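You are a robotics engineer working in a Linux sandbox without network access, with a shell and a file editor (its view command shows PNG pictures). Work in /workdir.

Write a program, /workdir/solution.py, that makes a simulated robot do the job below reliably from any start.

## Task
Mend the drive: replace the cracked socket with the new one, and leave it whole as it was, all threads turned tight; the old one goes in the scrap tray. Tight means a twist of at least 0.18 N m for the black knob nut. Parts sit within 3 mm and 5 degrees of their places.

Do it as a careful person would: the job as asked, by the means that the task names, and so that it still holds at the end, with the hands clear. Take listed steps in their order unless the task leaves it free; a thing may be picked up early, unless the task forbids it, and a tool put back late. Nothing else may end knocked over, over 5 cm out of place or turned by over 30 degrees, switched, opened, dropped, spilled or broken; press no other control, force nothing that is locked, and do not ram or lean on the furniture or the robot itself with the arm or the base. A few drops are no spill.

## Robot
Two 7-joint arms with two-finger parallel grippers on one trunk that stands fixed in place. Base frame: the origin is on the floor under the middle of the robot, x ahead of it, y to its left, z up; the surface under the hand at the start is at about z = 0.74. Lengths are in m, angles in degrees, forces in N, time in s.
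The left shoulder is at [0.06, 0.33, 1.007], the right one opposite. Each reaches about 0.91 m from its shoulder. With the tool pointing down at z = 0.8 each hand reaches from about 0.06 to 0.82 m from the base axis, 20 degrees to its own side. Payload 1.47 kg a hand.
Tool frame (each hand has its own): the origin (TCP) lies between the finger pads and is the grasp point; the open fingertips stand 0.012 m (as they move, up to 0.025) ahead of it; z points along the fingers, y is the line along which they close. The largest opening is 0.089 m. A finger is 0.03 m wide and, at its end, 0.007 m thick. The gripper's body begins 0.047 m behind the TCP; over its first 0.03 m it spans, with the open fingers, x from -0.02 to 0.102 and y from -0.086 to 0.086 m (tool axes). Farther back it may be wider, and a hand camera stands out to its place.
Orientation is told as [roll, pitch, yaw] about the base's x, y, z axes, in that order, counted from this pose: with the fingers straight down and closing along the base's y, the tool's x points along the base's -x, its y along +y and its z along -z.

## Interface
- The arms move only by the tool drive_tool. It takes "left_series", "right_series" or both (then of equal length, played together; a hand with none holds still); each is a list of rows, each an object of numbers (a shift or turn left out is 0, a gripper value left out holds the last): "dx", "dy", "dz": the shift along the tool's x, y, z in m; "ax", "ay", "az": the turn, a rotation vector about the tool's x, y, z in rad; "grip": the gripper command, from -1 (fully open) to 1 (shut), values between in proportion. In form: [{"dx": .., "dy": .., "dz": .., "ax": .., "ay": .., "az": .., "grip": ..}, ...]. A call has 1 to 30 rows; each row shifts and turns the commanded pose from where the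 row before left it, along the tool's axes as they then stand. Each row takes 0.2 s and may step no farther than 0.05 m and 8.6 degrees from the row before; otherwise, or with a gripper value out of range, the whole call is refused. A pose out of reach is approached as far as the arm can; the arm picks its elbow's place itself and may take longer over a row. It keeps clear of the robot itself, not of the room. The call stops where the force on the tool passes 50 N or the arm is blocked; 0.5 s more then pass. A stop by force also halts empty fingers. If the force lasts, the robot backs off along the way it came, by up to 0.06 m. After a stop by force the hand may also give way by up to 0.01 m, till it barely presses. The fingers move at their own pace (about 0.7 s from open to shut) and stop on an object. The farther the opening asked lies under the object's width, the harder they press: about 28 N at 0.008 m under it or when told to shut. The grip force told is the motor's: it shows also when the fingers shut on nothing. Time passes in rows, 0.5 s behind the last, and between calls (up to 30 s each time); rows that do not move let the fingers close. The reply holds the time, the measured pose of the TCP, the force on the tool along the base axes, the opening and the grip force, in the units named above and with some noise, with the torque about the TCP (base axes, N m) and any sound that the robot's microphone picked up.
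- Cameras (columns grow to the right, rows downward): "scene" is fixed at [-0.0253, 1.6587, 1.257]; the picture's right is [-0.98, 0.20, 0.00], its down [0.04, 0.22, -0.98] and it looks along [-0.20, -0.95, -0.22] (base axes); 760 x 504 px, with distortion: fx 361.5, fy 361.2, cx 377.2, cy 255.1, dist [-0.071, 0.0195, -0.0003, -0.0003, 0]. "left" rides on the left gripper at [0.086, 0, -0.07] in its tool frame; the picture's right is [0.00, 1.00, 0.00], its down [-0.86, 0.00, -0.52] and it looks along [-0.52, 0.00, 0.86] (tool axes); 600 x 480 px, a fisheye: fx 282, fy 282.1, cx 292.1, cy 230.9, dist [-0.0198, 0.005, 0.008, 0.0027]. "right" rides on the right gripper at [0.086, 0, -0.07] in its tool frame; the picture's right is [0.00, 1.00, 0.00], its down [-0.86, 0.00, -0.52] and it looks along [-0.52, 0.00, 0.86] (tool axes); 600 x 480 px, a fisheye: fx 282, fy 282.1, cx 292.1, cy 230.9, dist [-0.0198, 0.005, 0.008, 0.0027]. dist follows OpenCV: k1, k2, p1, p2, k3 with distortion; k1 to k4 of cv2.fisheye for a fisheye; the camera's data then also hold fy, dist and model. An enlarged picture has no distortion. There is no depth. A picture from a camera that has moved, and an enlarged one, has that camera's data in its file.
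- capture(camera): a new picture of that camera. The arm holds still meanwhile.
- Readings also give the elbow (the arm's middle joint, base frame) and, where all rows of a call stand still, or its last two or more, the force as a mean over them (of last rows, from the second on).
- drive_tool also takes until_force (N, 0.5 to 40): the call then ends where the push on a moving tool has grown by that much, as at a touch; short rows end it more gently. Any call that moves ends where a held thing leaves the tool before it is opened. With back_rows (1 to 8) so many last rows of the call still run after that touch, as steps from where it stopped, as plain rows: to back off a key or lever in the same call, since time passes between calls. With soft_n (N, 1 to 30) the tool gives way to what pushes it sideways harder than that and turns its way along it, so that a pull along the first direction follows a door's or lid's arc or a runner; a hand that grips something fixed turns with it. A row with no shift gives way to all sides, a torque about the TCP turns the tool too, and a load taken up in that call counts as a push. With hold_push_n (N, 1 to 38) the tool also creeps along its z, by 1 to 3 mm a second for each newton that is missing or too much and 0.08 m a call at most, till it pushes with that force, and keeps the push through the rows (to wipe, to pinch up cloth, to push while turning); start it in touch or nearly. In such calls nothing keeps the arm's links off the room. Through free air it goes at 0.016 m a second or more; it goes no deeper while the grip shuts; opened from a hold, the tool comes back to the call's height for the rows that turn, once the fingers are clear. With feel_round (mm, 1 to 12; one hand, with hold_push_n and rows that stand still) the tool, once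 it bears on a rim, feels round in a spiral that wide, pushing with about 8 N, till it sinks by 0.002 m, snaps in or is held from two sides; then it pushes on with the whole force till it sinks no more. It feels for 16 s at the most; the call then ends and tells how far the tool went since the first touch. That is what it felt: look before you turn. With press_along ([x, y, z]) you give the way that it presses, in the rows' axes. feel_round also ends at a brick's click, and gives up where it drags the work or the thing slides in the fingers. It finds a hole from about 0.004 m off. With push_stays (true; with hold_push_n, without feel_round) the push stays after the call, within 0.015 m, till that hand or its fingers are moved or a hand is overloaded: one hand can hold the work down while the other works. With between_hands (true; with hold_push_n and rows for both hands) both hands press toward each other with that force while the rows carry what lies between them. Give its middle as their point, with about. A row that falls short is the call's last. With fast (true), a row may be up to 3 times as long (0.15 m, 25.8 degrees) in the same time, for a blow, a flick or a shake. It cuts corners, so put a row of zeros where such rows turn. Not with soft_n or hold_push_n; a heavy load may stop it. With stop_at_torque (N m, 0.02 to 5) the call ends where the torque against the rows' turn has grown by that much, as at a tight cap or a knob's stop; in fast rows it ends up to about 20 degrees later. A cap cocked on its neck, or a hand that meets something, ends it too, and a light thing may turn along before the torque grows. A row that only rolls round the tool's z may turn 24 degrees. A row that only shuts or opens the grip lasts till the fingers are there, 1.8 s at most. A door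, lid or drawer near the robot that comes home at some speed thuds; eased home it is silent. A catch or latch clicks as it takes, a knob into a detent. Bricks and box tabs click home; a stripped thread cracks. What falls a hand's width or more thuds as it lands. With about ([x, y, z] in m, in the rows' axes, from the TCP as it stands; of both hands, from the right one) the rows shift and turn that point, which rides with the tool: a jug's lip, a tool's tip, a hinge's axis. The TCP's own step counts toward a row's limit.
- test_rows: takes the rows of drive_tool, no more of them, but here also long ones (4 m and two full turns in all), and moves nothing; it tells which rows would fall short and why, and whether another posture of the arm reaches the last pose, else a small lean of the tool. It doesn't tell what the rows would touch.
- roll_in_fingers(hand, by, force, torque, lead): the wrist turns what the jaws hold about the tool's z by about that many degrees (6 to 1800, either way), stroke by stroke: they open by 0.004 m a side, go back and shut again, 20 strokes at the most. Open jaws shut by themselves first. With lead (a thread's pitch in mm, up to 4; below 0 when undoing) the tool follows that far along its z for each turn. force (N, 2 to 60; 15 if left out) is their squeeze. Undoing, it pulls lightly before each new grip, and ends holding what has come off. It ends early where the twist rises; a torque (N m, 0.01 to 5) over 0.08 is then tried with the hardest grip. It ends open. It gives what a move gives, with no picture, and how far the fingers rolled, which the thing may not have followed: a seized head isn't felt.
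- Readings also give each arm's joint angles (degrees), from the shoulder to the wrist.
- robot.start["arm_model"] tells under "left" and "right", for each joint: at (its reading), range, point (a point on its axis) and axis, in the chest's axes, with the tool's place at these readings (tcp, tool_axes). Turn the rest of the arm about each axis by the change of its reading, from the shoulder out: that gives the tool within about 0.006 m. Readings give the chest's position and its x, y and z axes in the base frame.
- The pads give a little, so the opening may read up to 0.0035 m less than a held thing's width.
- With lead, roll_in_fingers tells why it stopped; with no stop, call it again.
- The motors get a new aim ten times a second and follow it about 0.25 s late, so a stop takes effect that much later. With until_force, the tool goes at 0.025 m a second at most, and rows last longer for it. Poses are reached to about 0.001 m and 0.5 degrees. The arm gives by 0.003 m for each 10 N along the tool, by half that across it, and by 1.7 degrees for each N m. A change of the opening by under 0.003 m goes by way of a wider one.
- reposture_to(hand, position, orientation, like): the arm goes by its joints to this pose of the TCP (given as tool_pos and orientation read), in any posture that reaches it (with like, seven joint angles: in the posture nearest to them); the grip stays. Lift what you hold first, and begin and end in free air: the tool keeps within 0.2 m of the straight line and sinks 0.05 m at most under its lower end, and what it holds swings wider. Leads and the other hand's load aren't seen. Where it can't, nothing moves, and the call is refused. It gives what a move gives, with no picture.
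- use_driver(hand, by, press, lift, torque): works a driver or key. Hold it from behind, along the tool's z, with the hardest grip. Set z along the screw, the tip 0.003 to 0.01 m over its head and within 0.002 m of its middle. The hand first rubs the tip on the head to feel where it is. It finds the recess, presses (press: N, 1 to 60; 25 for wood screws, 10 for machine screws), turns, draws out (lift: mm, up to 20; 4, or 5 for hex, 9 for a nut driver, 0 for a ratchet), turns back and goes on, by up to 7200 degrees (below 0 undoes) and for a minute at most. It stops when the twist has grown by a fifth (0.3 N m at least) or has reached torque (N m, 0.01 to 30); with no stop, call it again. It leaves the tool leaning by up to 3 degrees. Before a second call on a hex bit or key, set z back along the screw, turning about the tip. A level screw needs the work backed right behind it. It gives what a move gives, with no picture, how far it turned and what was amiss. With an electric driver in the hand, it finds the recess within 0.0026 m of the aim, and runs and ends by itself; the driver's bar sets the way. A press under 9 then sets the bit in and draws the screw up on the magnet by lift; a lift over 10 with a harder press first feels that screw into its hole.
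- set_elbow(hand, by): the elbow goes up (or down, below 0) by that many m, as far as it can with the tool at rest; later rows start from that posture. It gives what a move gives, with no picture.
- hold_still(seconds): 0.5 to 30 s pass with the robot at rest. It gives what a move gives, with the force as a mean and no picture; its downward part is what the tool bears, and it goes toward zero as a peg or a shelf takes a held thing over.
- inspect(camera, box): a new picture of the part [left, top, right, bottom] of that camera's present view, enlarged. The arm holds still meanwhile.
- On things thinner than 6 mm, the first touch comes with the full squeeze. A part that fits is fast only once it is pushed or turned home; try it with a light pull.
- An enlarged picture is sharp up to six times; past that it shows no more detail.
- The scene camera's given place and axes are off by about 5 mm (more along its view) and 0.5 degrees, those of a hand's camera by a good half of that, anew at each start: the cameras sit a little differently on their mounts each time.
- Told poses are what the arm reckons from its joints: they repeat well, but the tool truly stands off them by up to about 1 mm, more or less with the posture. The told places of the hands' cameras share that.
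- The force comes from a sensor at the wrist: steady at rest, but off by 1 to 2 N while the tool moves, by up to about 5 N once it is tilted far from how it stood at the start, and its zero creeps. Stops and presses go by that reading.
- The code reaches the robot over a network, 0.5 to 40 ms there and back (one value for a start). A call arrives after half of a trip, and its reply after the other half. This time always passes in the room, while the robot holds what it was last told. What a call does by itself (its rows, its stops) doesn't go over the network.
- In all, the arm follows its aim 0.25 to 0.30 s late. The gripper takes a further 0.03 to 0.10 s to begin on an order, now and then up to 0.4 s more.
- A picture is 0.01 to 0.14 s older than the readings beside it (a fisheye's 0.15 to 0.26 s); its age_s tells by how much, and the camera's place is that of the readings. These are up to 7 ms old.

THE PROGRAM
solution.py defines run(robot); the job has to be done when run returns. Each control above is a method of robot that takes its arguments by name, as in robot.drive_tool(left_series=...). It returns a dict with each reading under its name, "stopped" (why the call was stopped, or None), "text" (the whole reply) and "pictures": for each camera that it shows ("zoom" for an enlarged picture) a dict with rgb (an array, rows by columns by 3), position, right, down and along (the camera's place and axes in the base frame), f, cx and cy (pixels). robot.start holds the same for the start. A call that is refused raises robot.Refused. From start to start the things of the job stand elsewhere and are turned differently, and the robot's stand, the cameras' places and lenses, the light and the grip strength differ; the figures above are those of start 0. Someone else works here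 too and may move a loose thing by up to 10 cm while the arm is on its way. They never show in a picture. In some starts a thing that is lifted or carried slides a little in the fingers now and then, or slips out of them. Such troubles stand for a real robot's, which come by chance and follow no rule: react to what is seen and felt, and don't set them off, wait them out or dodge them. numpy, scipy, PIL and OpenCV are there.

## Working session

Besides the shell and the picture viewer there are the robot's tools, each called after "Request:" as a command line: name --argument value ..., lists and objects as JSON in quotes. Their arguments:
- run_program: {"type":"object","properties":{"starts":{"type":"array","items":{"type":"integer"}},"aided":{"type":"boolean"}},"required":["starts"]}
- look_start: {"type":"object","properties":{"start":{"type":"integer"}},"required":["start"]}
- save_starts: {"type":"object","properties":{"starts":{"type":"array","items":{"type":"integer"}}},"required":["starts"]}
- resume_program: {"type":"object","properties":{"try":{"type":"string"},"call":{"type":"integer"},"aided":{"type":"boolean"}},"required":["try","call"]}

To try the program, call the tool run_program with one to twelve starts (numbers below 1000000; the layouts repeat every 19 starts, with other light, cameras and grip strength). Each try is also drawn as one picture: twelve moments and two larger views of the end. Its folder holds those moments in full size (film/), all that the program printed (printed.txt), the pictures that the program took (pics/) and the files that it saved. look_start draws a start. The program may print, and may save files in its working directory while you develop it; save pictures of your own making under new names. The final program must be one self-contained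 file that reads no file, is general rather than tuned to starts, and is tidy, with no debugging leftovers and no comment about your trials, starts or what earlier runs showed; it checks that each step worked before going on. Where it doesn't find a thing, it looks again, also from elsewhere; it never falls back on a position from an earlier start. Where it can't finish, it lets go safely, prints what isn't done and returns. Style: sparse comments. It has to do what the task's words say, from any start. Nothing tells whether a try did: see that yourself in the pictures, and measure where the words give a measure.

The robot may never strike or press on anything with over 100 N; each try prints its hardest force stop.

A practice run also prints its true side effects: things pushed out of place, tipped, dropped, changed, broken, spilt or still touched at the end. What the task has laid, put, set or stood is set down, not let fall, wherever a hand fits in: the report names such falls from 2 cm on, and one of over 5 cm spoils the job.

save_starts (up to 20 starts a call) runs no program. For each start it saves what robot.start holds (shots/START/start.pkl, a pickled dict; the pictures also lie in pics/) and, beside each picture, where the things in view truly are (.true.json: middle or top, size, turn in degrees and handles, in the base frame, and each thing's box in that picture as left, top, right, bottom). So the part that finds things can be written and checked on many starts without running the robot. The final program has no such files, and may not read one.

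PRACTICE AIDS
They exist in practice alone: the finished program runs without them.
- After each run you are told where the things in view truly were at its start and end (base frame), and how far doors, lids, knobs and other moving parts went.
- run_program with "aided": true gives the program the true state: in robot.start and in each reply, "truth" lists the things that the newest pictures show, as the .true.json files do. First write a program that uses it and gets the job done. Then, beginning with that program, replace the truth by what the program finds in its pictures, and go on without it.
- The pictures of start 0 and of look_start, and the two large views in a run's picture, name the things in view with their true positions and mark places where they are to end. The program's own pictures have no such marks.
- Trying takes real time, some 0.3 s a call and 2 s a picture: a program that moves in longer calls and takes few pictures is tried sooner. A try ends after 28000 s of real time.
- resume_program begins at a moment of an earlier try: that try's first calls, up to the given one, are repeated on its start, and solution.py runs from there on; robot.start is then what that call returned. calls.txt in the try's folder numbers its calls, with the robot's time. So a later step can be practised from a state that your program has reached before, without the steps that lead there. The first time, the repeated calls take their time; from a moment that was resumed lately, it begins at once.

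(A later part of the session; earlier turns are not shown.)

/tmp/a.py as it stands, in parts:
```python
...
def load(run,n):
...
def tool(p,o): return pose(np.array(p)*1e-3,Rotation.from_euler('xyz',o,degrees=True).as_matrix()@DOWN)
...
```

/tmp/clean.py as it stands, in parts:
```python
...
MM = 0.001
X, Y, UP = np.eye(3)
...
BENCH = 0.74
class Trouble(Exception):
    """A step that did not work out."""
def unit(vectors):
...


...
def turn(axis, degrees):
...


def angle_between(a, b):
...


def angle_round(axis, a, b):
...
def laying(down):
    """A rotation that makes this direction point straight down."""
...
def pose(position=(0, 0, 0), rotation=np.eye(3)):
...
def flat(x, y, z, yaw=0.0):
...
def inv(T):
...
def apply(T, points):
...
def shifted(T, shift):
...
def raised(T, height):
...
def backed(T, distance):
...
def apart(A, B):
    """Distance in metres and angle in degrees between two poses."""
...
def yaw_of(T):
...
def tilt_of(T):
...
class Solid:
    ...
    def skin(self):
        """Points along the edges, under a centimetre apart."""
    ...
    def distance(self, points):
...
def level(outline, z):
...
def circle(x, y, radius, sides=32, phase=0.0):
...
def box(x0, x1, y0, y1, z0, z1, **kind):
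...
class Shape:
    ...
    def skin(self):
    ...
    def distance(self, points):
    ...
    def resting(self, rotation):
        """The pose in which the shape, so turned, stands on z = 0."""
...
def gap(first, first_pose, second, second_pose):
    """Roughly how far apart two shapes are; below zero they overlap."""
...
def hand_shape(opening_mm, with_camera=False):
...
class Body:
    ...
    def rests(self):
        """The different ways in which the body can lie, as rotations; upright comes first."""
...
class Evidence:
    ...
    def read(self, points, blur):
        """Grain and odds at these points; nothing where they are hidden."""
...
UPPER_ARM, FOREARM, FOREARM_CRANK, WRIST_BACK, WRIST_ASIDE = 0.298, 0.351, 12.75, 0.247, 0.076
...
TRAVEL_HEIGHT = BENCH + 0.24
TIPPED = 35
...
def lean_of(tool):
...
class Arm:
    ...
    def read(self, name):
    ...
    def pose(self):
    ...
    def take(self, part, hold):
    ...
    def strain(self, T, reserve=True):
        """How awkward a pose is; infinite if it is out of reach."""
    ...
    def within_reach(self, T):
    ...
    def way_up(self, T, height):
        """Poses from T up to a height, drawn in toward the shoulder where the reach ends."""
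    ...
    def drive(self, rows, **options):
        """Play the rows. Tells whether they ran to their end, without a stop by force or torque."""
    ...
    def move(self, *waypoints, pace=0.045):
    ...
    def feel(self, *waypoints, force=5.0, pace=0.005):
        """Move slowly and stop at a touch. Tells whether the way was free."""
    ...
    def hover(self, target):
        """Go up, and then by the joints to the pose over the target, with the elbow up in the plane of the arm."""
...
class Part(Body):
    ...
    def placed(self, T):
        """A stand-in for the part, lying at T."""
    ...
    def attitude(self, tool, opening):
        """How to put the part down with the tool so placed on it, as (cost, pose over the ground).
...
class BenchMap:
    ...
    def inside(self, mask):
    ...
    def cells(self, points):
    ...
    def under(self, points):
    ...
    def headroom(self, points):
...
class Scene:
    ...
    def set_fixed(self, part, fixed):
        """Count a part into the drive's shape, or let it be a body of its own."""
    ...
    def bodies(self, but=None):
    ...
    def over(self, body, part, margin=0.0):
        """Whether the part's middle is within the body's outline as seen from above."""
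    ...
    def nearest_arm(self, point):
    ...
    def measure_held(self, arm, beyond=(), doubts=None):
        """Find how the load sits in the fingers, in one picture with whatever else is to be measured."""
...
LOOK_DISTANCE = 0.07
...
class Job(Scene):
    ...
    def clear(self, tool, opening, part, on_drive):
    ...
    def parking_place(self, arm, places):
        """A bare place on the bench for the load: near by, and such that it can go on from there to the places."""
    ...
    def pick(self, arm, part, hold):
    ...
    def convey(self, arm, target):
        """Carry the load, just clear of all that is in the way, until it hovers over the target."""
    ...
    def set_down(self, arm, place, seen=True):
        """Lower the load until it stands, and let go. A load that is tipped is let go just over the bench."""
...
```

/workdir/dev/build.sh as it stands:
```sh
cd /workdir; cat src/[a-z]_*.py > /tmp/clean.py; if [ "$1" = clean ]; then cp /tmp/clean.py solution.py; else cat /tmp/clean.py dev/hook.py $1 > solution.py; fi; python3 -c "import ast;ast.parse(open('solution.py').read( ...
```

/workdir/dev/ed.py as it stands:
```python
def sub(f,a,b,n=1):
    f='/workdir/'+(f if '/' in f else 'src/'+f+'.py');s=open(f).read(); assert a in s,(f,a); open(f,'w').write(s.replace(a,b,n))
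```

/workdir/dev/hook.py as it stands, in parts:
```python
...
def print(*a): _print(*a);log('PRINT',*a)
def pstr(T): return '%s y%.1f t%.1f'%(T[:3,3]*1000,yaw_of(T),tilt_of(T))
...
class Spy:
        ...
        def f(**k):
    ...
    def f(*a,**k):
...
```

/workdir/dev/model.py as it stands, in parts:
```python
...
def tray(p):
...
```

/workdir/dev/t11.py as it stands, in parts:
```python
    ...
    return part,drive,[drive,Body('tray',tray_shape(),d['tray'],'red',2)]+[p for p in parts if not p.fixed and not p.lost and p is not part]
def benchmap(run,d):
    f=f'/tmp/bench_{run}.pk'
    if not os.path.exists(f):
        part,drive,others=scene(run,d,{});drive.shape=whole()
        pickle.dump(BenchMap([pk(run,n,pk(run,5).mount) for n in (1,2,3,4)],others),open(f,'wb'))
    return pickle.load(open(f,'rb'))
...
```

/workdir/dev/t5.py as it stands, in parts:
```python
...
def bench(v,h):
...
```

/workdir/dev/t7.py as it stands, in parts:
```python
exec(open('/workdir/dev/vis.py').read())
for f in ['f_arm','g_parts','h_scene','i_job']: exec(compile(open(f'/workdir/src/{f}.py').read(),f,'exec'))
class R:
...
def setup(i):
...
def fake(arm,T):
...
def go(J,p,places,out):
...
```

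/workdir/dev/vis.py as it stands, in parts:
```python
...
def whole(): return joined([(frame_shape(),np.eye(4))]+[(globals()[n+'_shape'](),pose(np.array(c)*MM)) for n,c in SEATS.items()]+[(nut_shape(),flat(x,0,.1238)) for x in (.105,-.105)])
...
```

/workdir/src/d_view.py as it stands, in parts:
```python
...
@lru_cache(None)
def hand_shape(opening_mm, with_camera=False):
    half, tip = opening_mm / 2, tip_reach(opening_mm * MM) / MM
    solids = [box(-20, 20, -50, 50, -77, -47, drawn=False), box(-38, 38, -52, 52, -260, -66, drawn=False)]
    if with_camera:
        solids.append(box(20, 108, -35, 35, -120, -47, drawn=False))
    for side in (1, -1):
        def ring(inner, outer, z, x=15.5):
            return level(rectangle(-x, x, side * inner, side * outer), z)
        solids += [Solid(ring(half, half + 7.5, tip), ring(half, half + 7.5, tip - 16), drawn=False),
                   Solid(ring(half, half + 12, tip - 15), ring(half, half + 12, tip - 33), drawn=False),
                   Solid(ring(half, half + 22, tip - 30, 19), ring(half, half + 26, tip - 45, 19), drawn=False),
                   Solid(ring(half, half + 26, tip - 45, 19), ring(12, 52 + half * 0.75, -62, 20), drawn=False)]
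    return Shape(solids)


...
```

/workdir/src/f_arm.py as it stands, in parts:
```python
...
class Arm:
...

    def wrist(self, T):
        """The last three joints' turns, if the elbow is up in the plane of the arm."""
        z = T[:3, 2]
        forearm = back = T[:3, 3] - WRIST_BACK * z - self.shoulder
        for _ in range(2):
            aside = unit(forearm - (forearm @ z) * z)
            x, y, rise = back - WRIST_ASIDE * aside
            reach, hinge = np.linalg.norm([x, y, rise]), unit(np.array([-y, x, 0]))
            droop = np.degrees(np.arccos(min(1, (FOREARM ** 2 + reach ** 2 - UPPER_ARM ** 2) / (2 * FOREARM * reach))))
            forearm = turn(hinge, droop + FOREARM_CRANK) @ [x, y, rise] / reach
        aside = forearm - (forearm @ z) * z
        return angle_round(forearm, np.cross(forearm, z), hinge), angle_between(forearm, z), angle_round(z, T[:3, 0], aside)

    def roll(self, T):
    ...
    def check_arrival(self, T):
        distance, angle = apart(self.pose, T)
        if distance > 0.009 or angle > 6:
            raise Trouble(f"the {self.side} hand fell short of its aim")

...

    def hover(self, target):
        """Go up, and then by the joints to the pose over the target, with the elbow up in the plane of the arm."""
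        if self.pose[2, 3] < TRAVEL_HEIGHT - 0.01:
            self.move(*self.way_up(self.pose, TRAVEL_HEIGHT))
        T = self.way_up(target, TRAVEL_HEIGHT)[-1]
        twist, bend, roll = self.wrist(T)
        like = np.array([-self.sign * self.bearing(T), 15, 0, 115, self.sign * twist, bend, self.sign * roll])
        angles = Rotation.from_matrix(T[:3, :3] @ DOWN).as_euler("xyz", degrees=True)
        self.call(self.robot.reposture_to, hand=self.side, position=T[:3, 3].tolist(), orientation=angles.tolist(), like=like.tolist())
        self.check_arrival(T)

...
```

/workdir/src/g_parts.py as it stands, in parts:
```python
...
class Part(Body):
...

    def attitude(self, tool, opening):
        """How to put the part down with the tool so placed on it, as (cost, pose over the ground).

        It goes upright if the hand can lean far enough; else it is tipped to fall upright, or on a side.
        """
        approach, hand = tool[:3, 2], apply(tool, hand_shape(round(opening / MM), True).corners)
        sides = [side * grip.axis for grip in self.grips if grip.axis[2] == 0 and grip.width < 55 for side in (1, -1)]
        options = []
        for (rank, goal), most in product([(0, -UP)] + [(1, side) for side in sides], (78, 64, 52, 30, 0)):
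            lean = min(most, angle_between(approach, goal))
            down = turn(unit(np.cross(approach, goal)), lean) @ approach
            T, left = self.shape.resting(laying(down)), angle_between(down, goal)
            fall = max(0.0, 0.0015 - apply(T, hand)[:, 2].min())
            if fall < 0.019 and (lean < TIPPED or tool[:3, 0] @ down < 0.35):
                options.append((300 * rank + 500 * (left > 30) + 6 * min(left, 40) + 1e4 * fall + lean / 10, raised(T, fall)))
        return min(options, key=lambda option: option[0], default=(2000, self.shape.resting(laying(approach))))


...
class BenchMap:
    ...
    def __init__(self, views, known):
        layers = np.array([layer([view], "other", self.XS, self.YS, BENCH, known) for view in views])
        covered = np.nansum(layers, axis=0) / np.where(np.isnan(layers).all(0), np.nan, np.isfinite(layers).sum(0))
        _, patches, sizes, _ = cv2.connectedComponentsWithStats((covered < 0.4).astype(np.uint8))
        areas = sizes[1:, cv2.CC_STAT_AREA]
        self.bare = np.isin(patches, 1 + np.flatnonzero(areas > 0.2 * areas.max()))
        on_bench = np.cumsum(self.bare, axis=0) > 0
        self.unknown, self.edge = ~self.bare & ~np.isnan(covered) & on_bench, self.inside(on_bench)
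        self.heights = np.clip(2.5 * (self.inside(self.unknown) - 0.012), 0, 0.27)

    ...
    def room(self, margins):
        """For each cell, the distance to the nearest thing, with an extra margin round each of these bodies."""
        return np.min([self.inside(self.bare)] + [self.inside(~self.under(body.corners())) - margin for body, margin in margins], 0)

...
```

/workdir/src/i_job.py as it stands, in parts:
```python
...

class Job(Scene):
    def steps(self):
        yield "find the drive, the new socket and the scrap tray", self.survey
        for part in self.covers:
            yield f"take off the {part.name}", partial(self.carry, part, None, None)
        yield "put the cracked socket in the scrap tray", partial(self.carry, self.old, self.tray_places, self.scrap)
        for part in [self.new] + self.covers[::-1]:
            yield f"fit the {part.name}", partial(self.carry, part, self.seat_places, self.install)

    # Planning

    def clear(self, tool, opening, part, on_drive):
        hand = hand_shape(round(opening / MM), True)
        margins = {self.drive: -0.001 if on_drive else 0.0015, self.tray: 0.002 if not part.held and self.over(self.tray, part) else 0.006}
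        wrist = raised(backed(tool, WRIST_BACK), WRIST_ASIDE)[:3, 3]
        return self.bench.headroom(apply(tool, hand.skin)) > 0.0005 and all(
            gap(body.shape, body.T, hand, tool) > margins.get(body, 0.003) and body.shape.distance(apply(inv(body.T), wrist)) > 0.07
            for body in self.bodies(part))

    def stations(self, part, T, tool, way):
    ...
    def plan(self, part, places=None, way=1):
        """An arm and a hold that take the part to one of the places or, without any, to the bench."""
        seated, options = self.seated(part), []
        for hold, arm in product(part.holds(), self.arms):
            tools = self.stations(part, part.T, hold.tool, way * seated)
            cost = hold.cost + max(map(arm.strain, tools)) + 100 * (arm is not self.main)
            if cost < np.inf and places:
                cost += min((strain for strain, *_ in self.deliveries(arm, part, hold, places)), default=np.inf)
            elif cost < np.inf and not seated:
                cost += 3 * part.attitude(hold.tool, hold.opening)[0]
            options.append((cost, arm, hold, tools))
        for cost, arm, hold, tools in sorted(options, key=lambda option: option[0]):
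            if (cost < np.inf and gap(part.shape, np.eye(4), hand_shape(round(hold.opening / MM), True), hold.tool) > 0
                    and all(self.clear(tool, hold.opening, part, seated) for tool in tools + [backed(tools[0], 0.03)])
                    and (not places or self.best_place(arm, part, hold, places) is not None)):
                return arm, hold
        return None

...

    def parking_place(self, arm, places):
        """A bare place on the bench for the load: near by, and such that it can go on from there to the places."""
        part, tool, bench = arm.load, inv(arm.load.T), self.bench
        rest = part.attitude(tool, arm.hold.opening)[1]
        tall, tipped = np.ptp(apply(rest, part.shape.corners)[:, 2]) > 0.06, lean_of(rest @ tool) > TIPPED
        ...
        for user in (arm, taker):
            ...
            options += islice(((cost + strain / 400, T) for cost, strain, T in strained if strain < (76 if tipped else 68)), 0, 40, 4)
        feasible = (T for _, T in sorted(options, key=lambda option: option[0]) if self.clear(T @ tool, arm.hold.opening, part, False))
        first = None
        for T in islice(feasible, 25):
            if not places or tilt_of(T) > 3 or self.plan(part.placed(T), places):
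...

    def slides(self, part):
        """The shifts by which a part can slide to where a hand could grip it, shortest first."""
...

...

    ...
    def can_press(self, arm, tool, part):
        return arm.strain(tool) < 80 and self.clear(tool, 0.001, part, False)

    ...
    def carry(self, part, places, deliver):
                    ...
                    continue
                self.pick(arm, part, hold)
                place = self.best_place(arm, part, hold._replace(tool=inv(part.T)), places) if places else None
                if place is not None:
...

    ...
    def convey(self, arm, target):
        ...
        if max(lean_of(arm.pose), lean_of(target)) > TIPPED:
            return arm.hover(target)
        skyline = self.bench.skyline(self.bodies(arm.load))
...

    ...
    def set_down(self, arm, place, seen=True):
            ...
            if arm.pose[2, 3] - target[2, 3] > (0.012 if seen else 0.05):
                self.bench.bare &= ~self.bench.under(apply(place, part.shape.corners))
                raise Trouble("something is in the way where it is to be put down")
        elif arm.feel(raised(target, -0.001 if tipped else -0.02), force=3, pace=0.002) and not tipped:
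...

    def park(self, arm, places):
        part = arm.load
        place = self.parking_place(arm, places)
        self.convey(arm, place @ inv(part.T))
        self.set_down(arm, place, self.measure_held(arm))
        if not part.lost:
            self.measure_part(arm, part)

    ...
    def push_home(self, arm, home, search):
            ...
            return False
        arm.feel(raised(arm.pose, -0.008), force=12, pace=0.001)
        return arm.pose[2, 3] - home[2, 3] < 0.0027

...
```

```bash
cd /workdir && cp -r src old/src_v4 && python3 - <<'E'
exec(open('/workdir/dev/ed.py').read())
sub('d_view',"""    solids = [box(-20, 20, -50, 50, -77, -47, drawn=False), box(-38, 38, -52, 52, -260, -66, drawn=False)]
    if with_camera:
        solids.append(box(20, 108, -35, 35, -120, -47, drawn=False))
""","""    solids = [box(-20, 20, -50, 50, -77, -47, drawn=False), box(-38, 38, -52, 52, -260, -66, drawn=False)]
    if whole:
        solids += [box(20, 108, -28, 28, -130, -52, drawn=False), box(-58, -20, -19, 19, -120, -79, drawn=False),
                   box(-9, 9, -57 - 0.7 * half, 57 + 0.7 * half, -85, -55, drawn=False)]
""")
sub('d_view',"with_camera=False","whole=False")
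sub('f_arm','''    def wrist(self, T):
        """The last three joints' turns, if the elbow is up in the plane of the arm."""
        z = T[:3, 2]
        forearm = back = T[:3, 3] - WRIST_BACK * z - self.shoulder
        for _ in range(2):
            aside = unit(forearm - (forearm @ z) * z)
            x, y, rise = back - WRIST_ASIDE * aside
            reach, hinge = np.linalg.norm([x, y, rise]), unit(np.array([-y, x, 0]))
            droop = np.degrees(np.arccos(min(1, (FOREARM ** 2 + reach ** 2 - UPPER_ARM ** 2) / (2 * FOREARM * reach))))
            forearm = turn(hinge, droop + FOREARM_CRANK) @ [x, y, rise] / reach
        aside = forearm - (forearm @ z) * z
        return angle_round(forearm, np.cross(forearm, z), hinge), angle_between(forearm, z), angle_round(z, T[:3, 0], aside)
''','''    def forearm(self, T):
        """The forearm's end and direction and the elbow's axis, if the elbow is up in the plane of the arm."""
        z = T[:3, 2]
        along = back = T[:3, 3] - WRIST_BACK * z - self.shoulder
        for _ in range(2):
            end = back - WRIST_ASIDE * unit(along - (along @ z) * z)
            reach, hinge = np.linalg.norm(end), unit(np.array([-end[1], end[0], 0]))
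            droop = np.degrees(np.arccos(min(1, (FOREARM ** 2 + reach ** 2 - UPPER_ARM ** 2) / (2 * FOREARM * reach))))
            along = turn(hinge, droop + FOREARM_CRANK) @ end / reach
        return self.shoulder + end, along, hinge

    def wrist(self, T):
        """The last three joints' turns."""
        z, (_, along, hinge) = T[:3, 2], self.forearm(T)
        aside = along - (along @ z) * z
        return angle_round(along, np.cross(along, z), hinge), angle_between(along, z), angle_round(z, T[:3, 0], aside)

    def limb(self, T):
        """Points along the middle of the wrist and forearm."""
        end, along, _ = self.forearm(T)
        return np.array([backed(T, WRIST_BACK)[:3, 3]] + [end - along * back for back in np.arange(0, 0.3, 0.04)])
''')
sub('f_arm',"if distance > 0.009 or angle > 6:","if distance > 0.015 or angle > 6:")
sub('f_arm','''    def hover(self, target):
        """Go up, and then by the joints to the pose over the target, with the elbow up in the plane of the arm."""
        if self.pose[2, 3] < TRAVEL_HEIGHT - 0.01:
            self.move(*self.way_up(self.pose, TRAVEL_HEIGHT))
        T = self.way_up(target, TRAVEL_HEIGHT)[-1]
        twist, bend, roll = self.wrist(T)
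''','''    def hover(self, target, height=TRAVEL_HEIGHT):
        """Go up and over to the pose above the target. The hand only tips far at the two ends of the way."""
        if self.pose[2, 3] < height - 0.01:
            self.move(*self.way_up(self.pose, height))
        ends = self.pose, self.way_up(target, height)[-1]
        for T in ends:
            if lean_of(T) > TIPPED:
                eased = turn(unit(np.cross(T[:3, 2], -UP)), lean_of(T) - 30) @ T[:3, :3]
                self.reposture(self.within_reach(pose(T[:3, 3], eased)))
        self.reposture(ends[1])

    def reposture(self, T):
        twist, bend, roll = self.wrist(T)
''')
sub('g_parts',"""        on_bench = np.cumsum(self.bare, axis=0) > 0
""","""        self.usable, on_bench = self.bare, np.cumsum(self.bare, axis=0) > 0
""")
sub('g_parts',"np.min([self.inside(self.bare)] +","np.min([self.inside(self.usable)] +")
sub('i_job','''    def clear(self, tool, opening, part, on_drive):
        hand = hand_shape(round(opening / MM), True)
        margins = {self.drive: -0.001 if on_drive else 0.0015, self.tray: 0.002 if not part.held and self.over(self.tray, part) else 0.006}
        wrist = raised(backed(tool, WRIST_BACK), WRIST_ASIDE)[:3, 3]
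        return self.bench.headroom(apply(tool, hand.skin)) > 0.0005 and all(
            gap(body.shape, body.T, hand, tool) > margins.get(body, 0.003) and body.shape.distance(apply(inv(body.T), wrist)) > 0.07
            for body in self.bodies(part))
''','''    def clear(self, tool, opening, part, on_drive=False):
        """Whether the hand has room at this pose, with all things but the part."""
        hand = hand_shape(round(opening / MM), True)
        in_tray = not part.held and self.over(self.tray, part)
        margins = {self.drive: -0.001 if on_drive else 0.0015, self.tray: 0.002 if in_tray else 0.006}
        return self.bench.headroom(apply(tool, hand.skin)) > 0.0005 and all(
            gap(body.shape, body.T, hand, tool) > margins.get(body, 0.003) for body in self.bodies(part))

    def limb_clear(self, arm, tool, part):
        """Whether the wrist and forearm, which come down with a tipped hand, have room too."""
        if lean_of(tool) < TIPPED:
            return True
        limb = np.vstack([arm.limb(tool), arm.limb(backed(tool, LOOK_DISTANCE))])
        underside = (limb[:, None] + level(circle(0, 0, 0.05, 8), -0.04)).reshape(-1, 3)
        return self.bench.headroom(underside) > 0 and all(
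            body.shape.distance(apply(inv(body.T), limb)).min() > 0.08 for body in self.bodies(part))
''')
sub('i_job','''            cost = hold.cost + max(map(arm.strain, tools)) + 100 * (arm is not self.main)
''','''            cost = hold.cost + max(map(arm.strain, tools)) + 100 * (arm is not self.main)
            cost += sum(400 for distance, angle in (apart(tools[0], T) for T in self.failed_holds) if distance < 0.015 and angle < 25)
''')
sub('i_job','''                    and all(self.clear(tool, hold.opening, part, seated) for tool in tools + [backed(tools[0], 0.03)])
''','''                    and all(self.clear(tool, hold.opening, part, seated) for tool in tools + [backed(tools[0], 0.03)])
                    and (seated or self.clear(tools[0], hold.width, part)) and self.limb_clear(arm, tools[0], part)
''')
sub('i_job','''        feasible = (T for _, T in sorted(options, key=lambda option: option[0]) if self.clear(T @ tool, arm.hold.opening, part, False))
''','''        feasible = (T for _, T in sorted(options, key=lambda option: option[0])
                    if self.limb_clear(arm, T @ tool, part) and self.clear(T @ tool, arm.hold.opening, part))
''')
sub('i_job',"self.clear(tool, 0.001, part, False)","self.clear(tool, 0.001, part)")
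sub('i_job','''                self.pick(arm, part, hold)
''','''                self.failed_holds.append(part.T @ hold.tool)
                self.pick(arm, part, hold)
                self.failed_holds.pop()
''')
sub('i_job','''class Job(Scene):
''','''class Job(Scene):
    def __init__(self, robot):
        super().__init__(robot)
        self.failed_holds = []

''')
sub('i_job',"return arm.hover(target)","return arm.hover(target, TRAVEL_HEIGHT + arm.load.shape.radius / 2)")
sub('i_job','''                self.bench.bare &= ~self.bench.under(apply(place, part.shape.corners))
''','')
sub('i_job','''        place = self.parking_place(arm, places)
        self.convey(arm, place @ inv(part.T))
        self.set_down(arm, place, self.measure_held(arm))
''','''        place, usable = self.parking_place(arm, places), self.bench.usable
        self.bench.usable = usable & ~self.bench.under(apply(place, part.shape.corners))  # stays out of use if this fails
        self.convey(arm, place @ inv(part.T))
        self.set_down(arm, place, self.measure_held(arm))
        self.bench.usable = usable
''')
sub('i_job',"arm.feel(raised(arm.pose, -0.008), force=12, pace=0.001)","arm.feel(raised(arm.pose, -0.014), force=12, pace=0.001)")
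E
cp dev/t19.py /tmp/a.py; cat >> /tmp/a.py <<'E'
for run,n,ps in (('022_start121',98,[((513,-28.3,845.6),(.5,71.2,42)),((519.5,-31.3,841.3),(-4.7,70.1,37.2))]),('022_start124',98,[((653,587,808),(0,77.7,-98.3)),((646.2,549.8,820),(1.2,77.6,-96.6)),((642,523,828),(2.4,77.7,-95.3))])):
    n=max(int(f[-6:-3]) for f in glob.glob(f'/workdir/runs/{run}/loc*.pk') if int(f[-6:-3])<=n)
    J,part=load(run,n);J.drive.shape=whole() if '121' in run else J.frame
    for p,o in ps:
        T=tool(p,o);L=J.arms[0].limb(T);print(run,(J.drive.shape.distance(apply(inv(J.drive.T),L))*1e3).round())
J,part=load('022_start122',90);part.T=pose((.582,.1438,.7406),turn(UP,-130.1));out=[];go(J,part,J.seat_places,out);print(out)
E
python3 /tmp/a.py; cat dev/t10.py
```

```text
022_start121 [ 74.  93. 115. 138. 160. 182. 205. 227. 249.]
022_start121 [ 78.  92. 114. 136. 158. 180. 202. 224. 246.]
022_start124 [ 67.  68.  88. 120. 152. 184. 216. 248. 280.]
022_start124 [ 41.  68. 100. 132. 164. 196. 228. 260. 292.]
022_start124 [ 38.  76. 108. 140. 171. 203. 235. 267. 299.]
['spr:l w12 l13>13 r-90>-22']
__name__='x';exec(open('/workdir/dev/t7.py').read())
J=setup(int(sys.argv[1]));rng=np.random.default_rng(1)
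for p in J.parts[1:-1]:
    J.set_fixed(p,False);T0=p.T
    for R in p.rests()[1:]:
        p.T=flat(.45,.35,BENCH,rng.uniform(0,360))@p.shape.resting(R);out=[];t=time.time()
        try: go(J,p,J.seat_places,out)
        except Trouble as e: out.append(str(e))
        print((-R[2]).round(1),*out,'%.0fs'%(time.time()-t),sep=' | ',flush=True)
        if p.fixed: J.set_fixed(p,False)
    p.lost=True
    J.parts[0].lost=True
    if J.parts[0].fixed: J.set_fixed(J.parts[0],False)
```

```bash
cd /workdir && cat dev/t14.py; (python3 dev/t7.py 0 1 2 3 4 5 6 7 8 9 > /tmp/o1.txt 2>&1 &  python3 dev/t7.py 10 11 12 13 14 15 16 17 18 > /tmp/o2.txt 2>&1; wait; cat /tmp/o1.txt /tmp/o2.txt | cut -c1-330)
```

```text
__name__='x';exec(open('/workdir/dev/t7.py').read());exec(open('/workdir/dev/t11.py').read().split('def scene',1)[1].join(['def scene','']))
for s in sys.argv[1:]:
    run='017_start'+s
    for f in sorted(glob.glob(f'/workdir/runs/{run}/drop*.pk')):
        d=pickle.load(open(f,'rb'));g=f"/tmp/found{s}_{d['first']}.pk"
        if not os.path.exists(g): continue
        V,L=shot(int(s)%19);R.start=V[0].d;J=Job(R);J.bench=benchmap(run,d);J.drive.T=d['drive'];J.tray.T=d['tray'];J.tray.lost=False
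        for p,(n,T,fixed,lost,off) in zip(J.parts,d['parts']): p.T,p.fixed,p.lost,p.offset=T,fixed,lost,off
        part=[p for p in J.parts if p.name==d['name']][0];J.set_fixed(part,False);part.T=pickle.load(open(g,'rb'))[0];part.lost=False
        out=[];t=time.time();t0=tilt_of(part.T);D=apply(inv(J.drive.T)@part.T,part.shape.middle)*1e3
        try: go(J,part,J.tray_places if part is J.old else J.seat_places,out)
        except Trouble as e: out.append(str(e))
        if len(out)>1 or 'FAIL' in out[0] or 1: print(s,d['first'],D.round(),'t%.0f'%t0,*out,'%.0fs'%(time.time()-t),sep=' | ',flush=True)
0 | cra:l w67 l0>0 r16>35 | new:l w67 l0>0 r50>16 | 14 | 5s
1 | cra:l w67 l0>0 r-27>-42 | new:l w67 l0>0 r90>-27 | 14 | 5s
2 | cra:l w67 l9>9 r36>23 | new:l w67 l0>0 r42>30 | 14 | 4s
3 | cra:r w67 l0>0 r-52>-2 | new:l w67 l0>0 r7>17 | 14 | 5s
4 | cra:l w67 l0>0 r25>-26 | new:l w67 l0>0 r-39>25 | 14 | 4s
5 | cra:r w67 l0>0 r-32>4 | new:l w67 l0>0 r128>33 | 14 | 4s
6 | sec:l w29 l5>5 r-38>1 | cra:r w67 l9>9 r-33>-29 | new:l w67 l0>0 r149>26 | sec:l w29 l5>5 r1>46 | 14 | 4s
7 | cra:r w67 l0>0 r73>-0 | new:l w67 l0>0 r91>-43 | 14 | 4s
8 | cra:l w67 l5>5 r64>1 | new:l w16 l9>9 r-137>-28 | 14 | 3s
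9 | cra:l w67 l0>0 r-10>-12 | new:l w67 l0>0 r-51>-10 | 14 | 3s
10 | cra:l w67 l0>0 r23>-8 | new:l w67 l0>0 r68>23 | 14 | 4s
11 | sec:l w29 l19>19 r-71>-56 | cra:r w67 l5>5 r-8>-11 | new:l w67 l0>0 r-10>49 | sec:l w29 l13>13 r28>52 | 14 | 4s
12 | cra:r w67 l0>0 r-74>6 | new:r w67 l0>0 r103>-74 | 14 | 5s
13 | cra:r w67 l9>9 r-60>59 | new:l w67 l9>9 r-114>2 | 14 | 4s
14 | cra:r w67 l9>9 r-43>8 | new:l w67 l0>0 r-20>19 | 14 | 4s
15 | cra:l w67 l13>13 r-23>20 | new:l w67 l0>0 r12>-16 | 14 | 4s
16 | cra:r w67 l0>0 r-81>-44 | new:l w67 l0>0 r-32>-13 | 14 | 4s
17 | sec:l w29 l13>13 r-71>-24 | cra:r w67 l19>19 r50>-69 | new:r w67 l19>19 r-117>50 | spr:l w12 l19>19 r29>14 | sec:l w29 l9>9 r34>46 | 14 | 4s
18 | cra:l w67 l0>0 r-14>-3 | new:l w16 l19>19 r0>94 | 14 | 4s
```

```bash
cd /workdir && mkdir -p /tmp/v4 && sed 's#/workdir/src#/workdir/old/src_v4#g' dev/vis.py > /tmp/v4/vis.py && sed 's#/workdir/src#/workdir/old/src_v4#g; s#/workdir/dev/vis.py#/tmp/v4/vis.py#' dev/t7.py > /tmp/v4/t7.py && (python3 /tmp/v4/t7.py 0 1 2 3 4 5 6 7 8 9 > /tmp/p1.txt 2>&1 &  python3 /tmp/v4/t7.py 10 11 12 13 14 15 16 17 18 > /tmp/p2.txt 2>&1; wait; cat /tmp/p1.txt /tmp/p2.txt | cut -c1-330)
```

```text
0 | cra:l w67 l0>0 r16>35 | new:l w67 l0>0 r50>16 | 14 | 4s
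1 | cra:l w67 l0>0 r-27>-42 | new:l w67 l0>0 r90>-27 | 14 | 4s
2 | cra:l w67 l9>9 r36>23 | new:l w67 l0>0 r42>30 | 14 | 4s
3 | cra:r w67 l0>0 r-52>-2 | new:l w67 l0>0 r7>17 | 14 | 4s
4 | cra:l w67 l0>0 r25>-26 | new:l w67 l0>0 r-39>25 | 14 | 4s
5 | cra:r w67 l0>0 r-32>4 | new:l w67 l0>0 r128>33 | 14 | 5s
6 | sec:l w29 l5>5 r-38>1 | cra:r w67 l9>9 r-33>-29 | new:l w67 l0>0 r149>26 | sec:l w29 l5>5 r1>46 | 14 | 4s
7 | cra:r w67 l0>0 r73>-0 | new:l w67 l0>0 r91>-43 | 14 | 4s
8 | cra:l w67 l5>5 r64>1 | new:l w16 l9>9 r-137>-28 | 14 | 4s
9 | cra:l w67 l0>0 r-10>-12 | new:l w67 l0>0 r-51>-10 | 14 | 3s
10 | cra:l w67 l0>0 r23>-8 | new:l w67 l5>5 r78>26 | 14 | 4s
11 | sec:l w29 l19>19 r-71>-56 | cra:r w67 l5>5 r-8>-11 | new:l w67 l0>0 r-10>49 | sec:l w29 l13>13 r28>52 | 14 | 4s
12 | cra:r w67 l0>0 r-74>6 | new:r w67 l0>0 r103>-74 | 14 | 4s
13 | cra:r w67 l9>9 r-60>59 | new:l w67 l9>9 r-114>2 | 14 | 4s
14 | cra:r w67 l9>9 r-43>8 | new:l w67 l0>0 r-20>19 | 14 | 4s
15 | cra:l w67 l13>13 r-23>20 | new:l w67 l0>0 r12>-16 | 14 | 4s
16 | cra:r w67 l0>0 r-81>-44 | new:l w67 l0>0 r-32>-13 | 14 | 4s
17 | sec:l w29 l13>13 r-71>-24 | cra:r w67 l19>19 r50>-69 | new:r w67 l19>19 r-117>50 | spr:l w12 l19>19 r29>14 | sec:l w29 l9>9 r34>46 | 14 | 3s
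18 | cra:l w67 l0>0 r-14>-3 | new:l w16 l19>19 r0>94 | 14 | 4s
```

```bash
cd /workdir && rm -f /tmp/bench_*.pk; sed -i "s#^def benchmap(run,d):#def benchmap(run,d,C={}):\n    if run not in C:\n        part,drive,others=scene(run,d,{});drive.shape=whole();C[run]=BenchMap([pk(run,n,pk(run,5).mount) for n in (1,2,3,4)],others)\n    return C[run]\ndef benchmap0(run,d):#" dev/t11.py; ls runs | grep 017; (python3 dev/t10.py 2 > /tmp/o1.txt 2>&1 & python3 dev/t14.py $(ls runs | grep 017 | sed 's/017_start//') > /tmp/o2.txt 2>&1; wait); cut -c1-260 /tmp/o1.txt; grep -c . /tmp/o2.txt; grep -E "FAIL|LOOP|room|DRAG|Error" /tmp/o2.txt | cut -c1-260
```

```text
017_start20
017_start21
017_start22
017_start23
017_start24
017_start25
017_start26
017_start27
017_start28
017_start29
017_start31
017_start49
[-0. -0.  1.] | sec:l w29 l30>60 r12>151 t90 z0 | sec:l w29 l30>60 r38>151 | sec:l w29 l0>0 r-23>93 | 2s
[ 0.3  0.6 -0.7] | sec:l w29 l30>13 r23>64 | 0s
[ 0.9 -0.4 -0. ] | sec:l w29 l30>60 r13>-152 | sec:l w29 l0>0 r7>93 | 2s
[-0. -0.  1.] | gua:l w37 l30>64 r-11>62 t112 z0 | gua:l w29 l19>64 r-40>69 t26 z0 | gua:l w37 l0>0 r-67>-63 | 1s
[ 0.  1. -0.] | gua:l w29 l19>64 r-42>-58 t26 z0 | gua:l w37 l0>0 r21>117 | 1s
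[-1. -0. -0.] | spr:l w12 l9>64 r-23>-152 t17 z1 | spr:l w12 l0>0 r99>-58 | 1s
[ 0.3  1.  -0. ] | mot:l w48 l9>78 r2>-151 t1 z0 | mot:l w52 l0>0 r6>113 | 2s
[-0.3  1.  -0. ] | mot:l w48 l21>75 r-82>-151 | mot:l w52 l0>0 r-40>113 | 2s
[-0.6 -0.8 -0. ] | mot:l w48 l26>78 r3>-151 t5 z0 | mot:l w52 l0>0 r43>-67 | 2s
[-1.  -0.   0.1] | there is no room on the bench for the motor | 1s
[ 0.9 -0.  -0.3] | mot:l w52 l0>70 r-79>-150 | mot:l w52 l0>0 r-98>-67 | 2s
[ 0.6 -0.7 -0.5] | mot:l w52 l51>20 r-87>89 | 0s
[0.4 0.1 0.9] | mot:l w48 l0>66 r124>152 t90 z0 | mot:l w52 l0>70 r102>137 | mot:l w52 l0>0 r111>-67 | 4s
[ 0.  -0.2  1. ] | mot:l w48 l5>74 r-152>-151 t90 z0 | mot:l w48 l26>78 r-106>-145 t5 z0 | mot:l w52 l0>0 r28>-67 | 4s
[ 1. -0. -0.] | kee:l w68 l30>60 r47>152 | kee:l w22 l0>0 r148>31 | 1s
[ 0. -1. -0.] | kee:l w22 l19>64 r43>-152 t7 z1 | kee:l w22 l0>0 r96>31 | 1s
[ 0. -1. -0.] | cra:l w67 l13>64 r-30>-152 t13 z1 | cra:l w67 l0>0 r88>30 | 1s
[ 0.  1. -0.] | cra:l w67 l30>60 r-55>-152 | cra:l w67 l0>0 r-100>30 | 1s
[ 0.1 -0.   1. ] | cra:l w67 l7>64 r-8>-151 t111 z3 | cra:l w67 l30>60 r-48>-150 | cra:l w67 l0>0 r-95>30 | 1s
[ 1. -0. -0.] | cra:l w22 l30>60 r42>151 | cra:l w67 l0>0 r-17>-150 | 1s
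68
20 | 35 | [ 28. -40. 128.] | t34 | DRAG [12.  0.  0.] l0 0s | spr:l w61 l0>34 r-53>11 | spr:l w12 l0>0 r-83>59 | 2s
22 | 53 | [80. -4. 87.] | t35 | DRAG [11. -4.  0.] l0 2s | kee:l w22 l35>1 r37>18 | 3s
28 | 35 | [-27. -62.  20.] | t1 | DRAG [11.  4.  0.] l33 4s | spr:l w61 l30>29 r100>77 | spr:l w12 l0>0 r61>-101 | 5s
29 | 44 | [-34. -53.  36.] | t95 | DRAG [-11.  -4.   0.] l0 9s | mot:l w48 l10>78 r-152>-143 t23 z0 | mot:l w52 l0>0 r18>-74 | 12s
31 | 17 | [ 89.   6. 134.] | t1 | DRAG [12.  0.  0.] l0 1s | sec:l w29 l1>0 r-73>99 | 4s
```

```bash
cd /workdir && python3 - <<'E'
exec(open('/workdir/dev/ed.py').read())
sub('g_parts','''    def attitude(self, tool, opening):
        """How to put the part down with the tool so placed on it, as (cost, pose over the ground).
''','''    def attitudes(self, tool, opening):
        """The ways to put the part down with the tool so placed on it, best first, as (cost, pose over the ground).
''')
sub('g_parts',"""        options = []
        for (rank, goal)""","""        options = [(2000, self.shape.resting(laying(approach)))]
        for (rank, goal)""")
sub('g_parts',"return min(options, key=lambda option: option[0], default=(2000, self.shape.resting(laying(approach))))","return sorted(options, key=lambda option: option[0])")
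sub('i_job',"part.attitude(hold.tool, hold.opening)[0]","part.attitudes(hold.tool, hold.opening)[0][0]")
s=open('src/i_job.py').read()
a=s.index('    def parking_place(');b=s.index('    def slides(')
s=s[:a]+'''    def bare_places(self, arm, rest, taker):
        """The places on the bench where the load can be put down in this attitude, roomy and near ones first."""
        part, tool, bench = arm.load, inv(arm.load.T), self.bench
        tall, tipped = np.ptp(apply(rest, part.shape.corners)[:, 2]) > 0.06, lean_of(rest @ tool) > TIPPED
        room = bench.room([(body, (0.11 if tall else 0.03) if body in (self.new, self.tray) else 0.0) for body in self.bodies(part)])
        spots = np.stack(np.meshgrid(bench.XS[::3], bench.YS[::3]), -1).reshape(-1, 2)
        for user in (arm, taker):
            spots = spots[np.abs(np.linalg.norm(spots - user.shoulder[:2], axis=1) - 0.47) < 0.2]
        here, options = arm.pose @ part.T, []
        for swing in range(-180, 180, 15 if tipped else 30):
            T = flat(0, 0, BENCH, yaw_of(here @ inv(rest)) + swing) @ rest
            free = room[bench.cells(spots[:, None] + apply(T, part.shape.skin[::5])[:, :2])].min(1)
            costs = (np.linalg.norm(spots - here[:2, 3], axis=1) + abs(swing) / 1500 - 8 * np.minimum(free, 0.08 if tipped else 0.055)
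                     - 2 * np.minimum(bench.edge[bench.cells(spots)], 0.12))
            usable = ((costs[k], shifted(T, (*spots[k], 0))) for k in np.argsort(costs)[:400] if free[k] > 0.015)
            strained = ((cost, arm.strain(T @ tool), T) for cost, T in usable)
            options += islice(((cost + strain / 400, T) for cost, strain, T in strained if strain < (76 if tipped else 68)), 0, 40, 4)
        return (T for _, T in sorted(options, key=lambda option: option[0])
                if self.limb_clear(arm, T @ tool, part) and self.clear(T @ tool, arm.hold.opening, part))

    def parking_place(self, arm, places):
        """A place on the bench for the load, if possible such that it can go on from there to the places."""
        part = arm.load
        taker = self.nearest_arm(self.tray.T[:3, 3]) if places == self.tray_places else self.main
        for _, rest in part.attitudes(inv(part.T), arm.hold.opening):
            options = list(islice(self.bare_places(arm, rest, taker), 25))
            if options:
                return next((T for T in options if not places or tilt_of(T) > 3 or self.plan(part.placed(T), places)), options[0])
        raise Trouble(f"there is no room on the bench for the {part.name}")

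'''+s[b:]
open('src/i_job.py','w').write(s)
E
(python3 dev/t10.py 2 > /tmp/o1.txt 2>&1 & python3 dev/t7.py 0 3 17 > /tmp/o2.txt 2>&1; wait); grep "mot:" /tmp/o1.txt | cut -c1-260; cat /tmp/o2.txt; bash dev/build.sh dev/x_drop.py
```

```text
[ 0.3  1.  -0. ] | mot:l w48 l9>78 r2>-151 t1 z0 | mot:l w52 l0>0 r6>113 | 2s
[-0.3  1.  -0. ] | mot:l w48 l21>75 r-82>-151 | mot:l w52 l0>0 r-40>113 | 2s
[-0.6 -0.8 -0. ] | mot:l w48 l26>78 r3>-151 t5 z0 | mot:l w52 l0>0 r43>-67 | 2s
[ 0.9 -0.  -0.3] | mot:l w52 l0>70 r-79>-150 | mot:l w52 l0>0 r-98>-67 | 2s
[ 0.6 -0.7 -0.5] | mot:l w52 l51>20 r-87>89 | 0s
[0.4 0.1 0.9] | mot:l w48 l0>66 r124>152 t90 z0 | mot:l w52 l0>70 r102>137 | mot:l w52 l0>0 r111>-67 | 4s
[ 0.  -0.2  1. ] | mot:l w48 l5>74 r-152>-151 t90 z0 | mot:l w48 l26>78 r-106>-145 t5 z0 | mot:l w52 l0>0 r28>-67 | 4s
0 | cra:l w67 l0>0 r16>35 | new:l w67 l0>0 r50>16 | 14 | 5s
3 | cra:r w67 l0>0 r-52>-2 | new:l w67 l0>0 r7>17 | 14 | 4s
17 | sec:l w29 l13>13 r-71>-24 | cra:r w67 l19>19 r50>-69 | new:r w67 l19>19 r-117>50 | spr:l w12 l19>19 r29>14 | sec:l w29 l9>9 r34>46 | 14 | 4s
1911 solution.py
```

```bash
cd /workdir && sed -n 4p /tmp/o1.txt >/dev/null; grep -n "^\[-1.  -0.   0.1\]" /tmp/o1.txt | cut -c1-300; cat > /tmp/a.py <<'E'
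import sys;sys.argv=['x','2']
__name__='x';exec(open('/workdir/dev/t7.py').read())
J=setup(2);p=J.parts[4]
for q in J.parts[:4]: J.set_fixed(q,False);q.lost=True
J.set_fixed(p,False);R_=p.rests()[4];p.T=flat(.45,.35,BENCH,100)@p.shape.resting(R_)
arm,h=J.plan(p);fake(arm,p.T@h.tool);arm.take(p,h);print(h.width,lean_of(arm.pose))
for c,rest in p.attitudes(inv(p.T),h.opening): print(round(c),round(lean_of(rest@inv(p.T))),len(list(islice(J.bare_places(arm,rest,arm),25))))
E
python3 /tmp/a.py
```

```text
10:[-1.  -0.   0.1] | there is no room on the bench for the motor | 4s
0.048 21.37590219123628
7 75 25
70 64 25
141 52 25
302 18 25
302 18 25
302 18 25
302 18 25
302 18 25
302 18 25
302 18 25
302 18 25
303 33 25
303 33 25
303 33 25
303 33 25
303 33 25
303 33 25
323 30 25
323 30 25
343 71 25
347 64 25
351 52 25
351 52 25
351 52 25
396 52 25
396 52 25
396 52 25
405 64 25
410 0 25
410 0 25
422 78 25
433 30 25
433 30 25
473 64 25
475 52 25
475 52 25
491 78 25
505 64 25
506 52 25
566 64 25
740 0 25
743 30 25
1000 0 25
1000 0 25
1037 52 25
1038 52 25
1040 0 25
1040 0 25
1040 0 25
1040 0 25
1040 0 25
1040 0 25
1040 0 25
1040 0 25
1040 0 25
1040 0 25
1040 0 25
1040 0 25
1040 0 25
1040 0 25
1040 0 25
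1040 0 25
1043 30 25
1043 30 25
1043 30 25
1043 30 25
1043 30 25
1043 30 25
1043 30 25
1043 30 25
1043 30 25
1043 30 25
1043 30 25
1043 30 25
1043 30 25
1043 30 25
1045 52 25
1045 52 25
1045 52 25
1045 52 25
1045 52 25
1045 52 25
1045 52 25
1045 52 25
1045 52 25
1046 64 25
1046 64 25
1046 64 25
1046 64 25
1046 64 25
1046 64 25
1048 78 25
1048 78 25
1092 64 25
1103 64 25
1106 64 25
1145 78 25
1169 78 25
1169 78 25
2000 0 25
```

```bash
cd /workdir && cat > /tmp/a.py <<'E'
import sys;sys.argv=['x','2']
__name__='x';exec(open('/workdir/dev/t7.py').read())
_pp=Job.parking_place
def pp(self,arm,places):
    try: return _pp(self,arm,places)
    except Trouble:
        p=arm.load;print('hold',arm.side,arm.hold.width,lean_of(arm.pose),pstr(arm.pose@p.T))
        for c,rest in p.attitudes(inv(p.T),arm.hold.opening)[::25]: 
            T=flat(.45,.4,BENCH)@rest@inv(p.T)
            print(round(c),round(lean_of(T)),self.bench.headroom(apply(T,hand_shape(round(arm.hold.opening/MM),True).skin)))
        raise
Job.parking_place=pp
exec(open('/workdir/dev/t10.py').read().split('\n',1)[1].replace("print((-R","0 and print((-R"))
E
python3 /tmp/a.py
```

```text
hold right 0.048 21.37590219123291 [450.   350.   772.54] yaw 9.92 tilt 93.54
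7 75 0.03145537355169603
410 0 0.038345668491372886
1040 0 0.038345668491372886
1045 52 0.01581973604713438
```

```bash
cd /workdir && python3 - <<'E'
exec(open('/workdir/dev/ed.py').read())
sub('i_job','''        for _, rest in part.attitudes(inv(part.T), arm.hold.opening):
            options = list(islice(self.bare_places(arm, rest, taker), 25))
''','''        for (_, rest), user in product(part.attitudes(inv(part.T), arm.hold.opening), (taker, arm)):
            options = list(islice(self.bare_places(arm, rest, user), 25))
''')
E
python3 dev/t10.py 2 | sed -n 10p; bash dev/build.sh dev/x_drop.py
```

```text
[-1.  -0.   0.1] | there is no room on the bench for the motor | 15s
1911 solution.py
```

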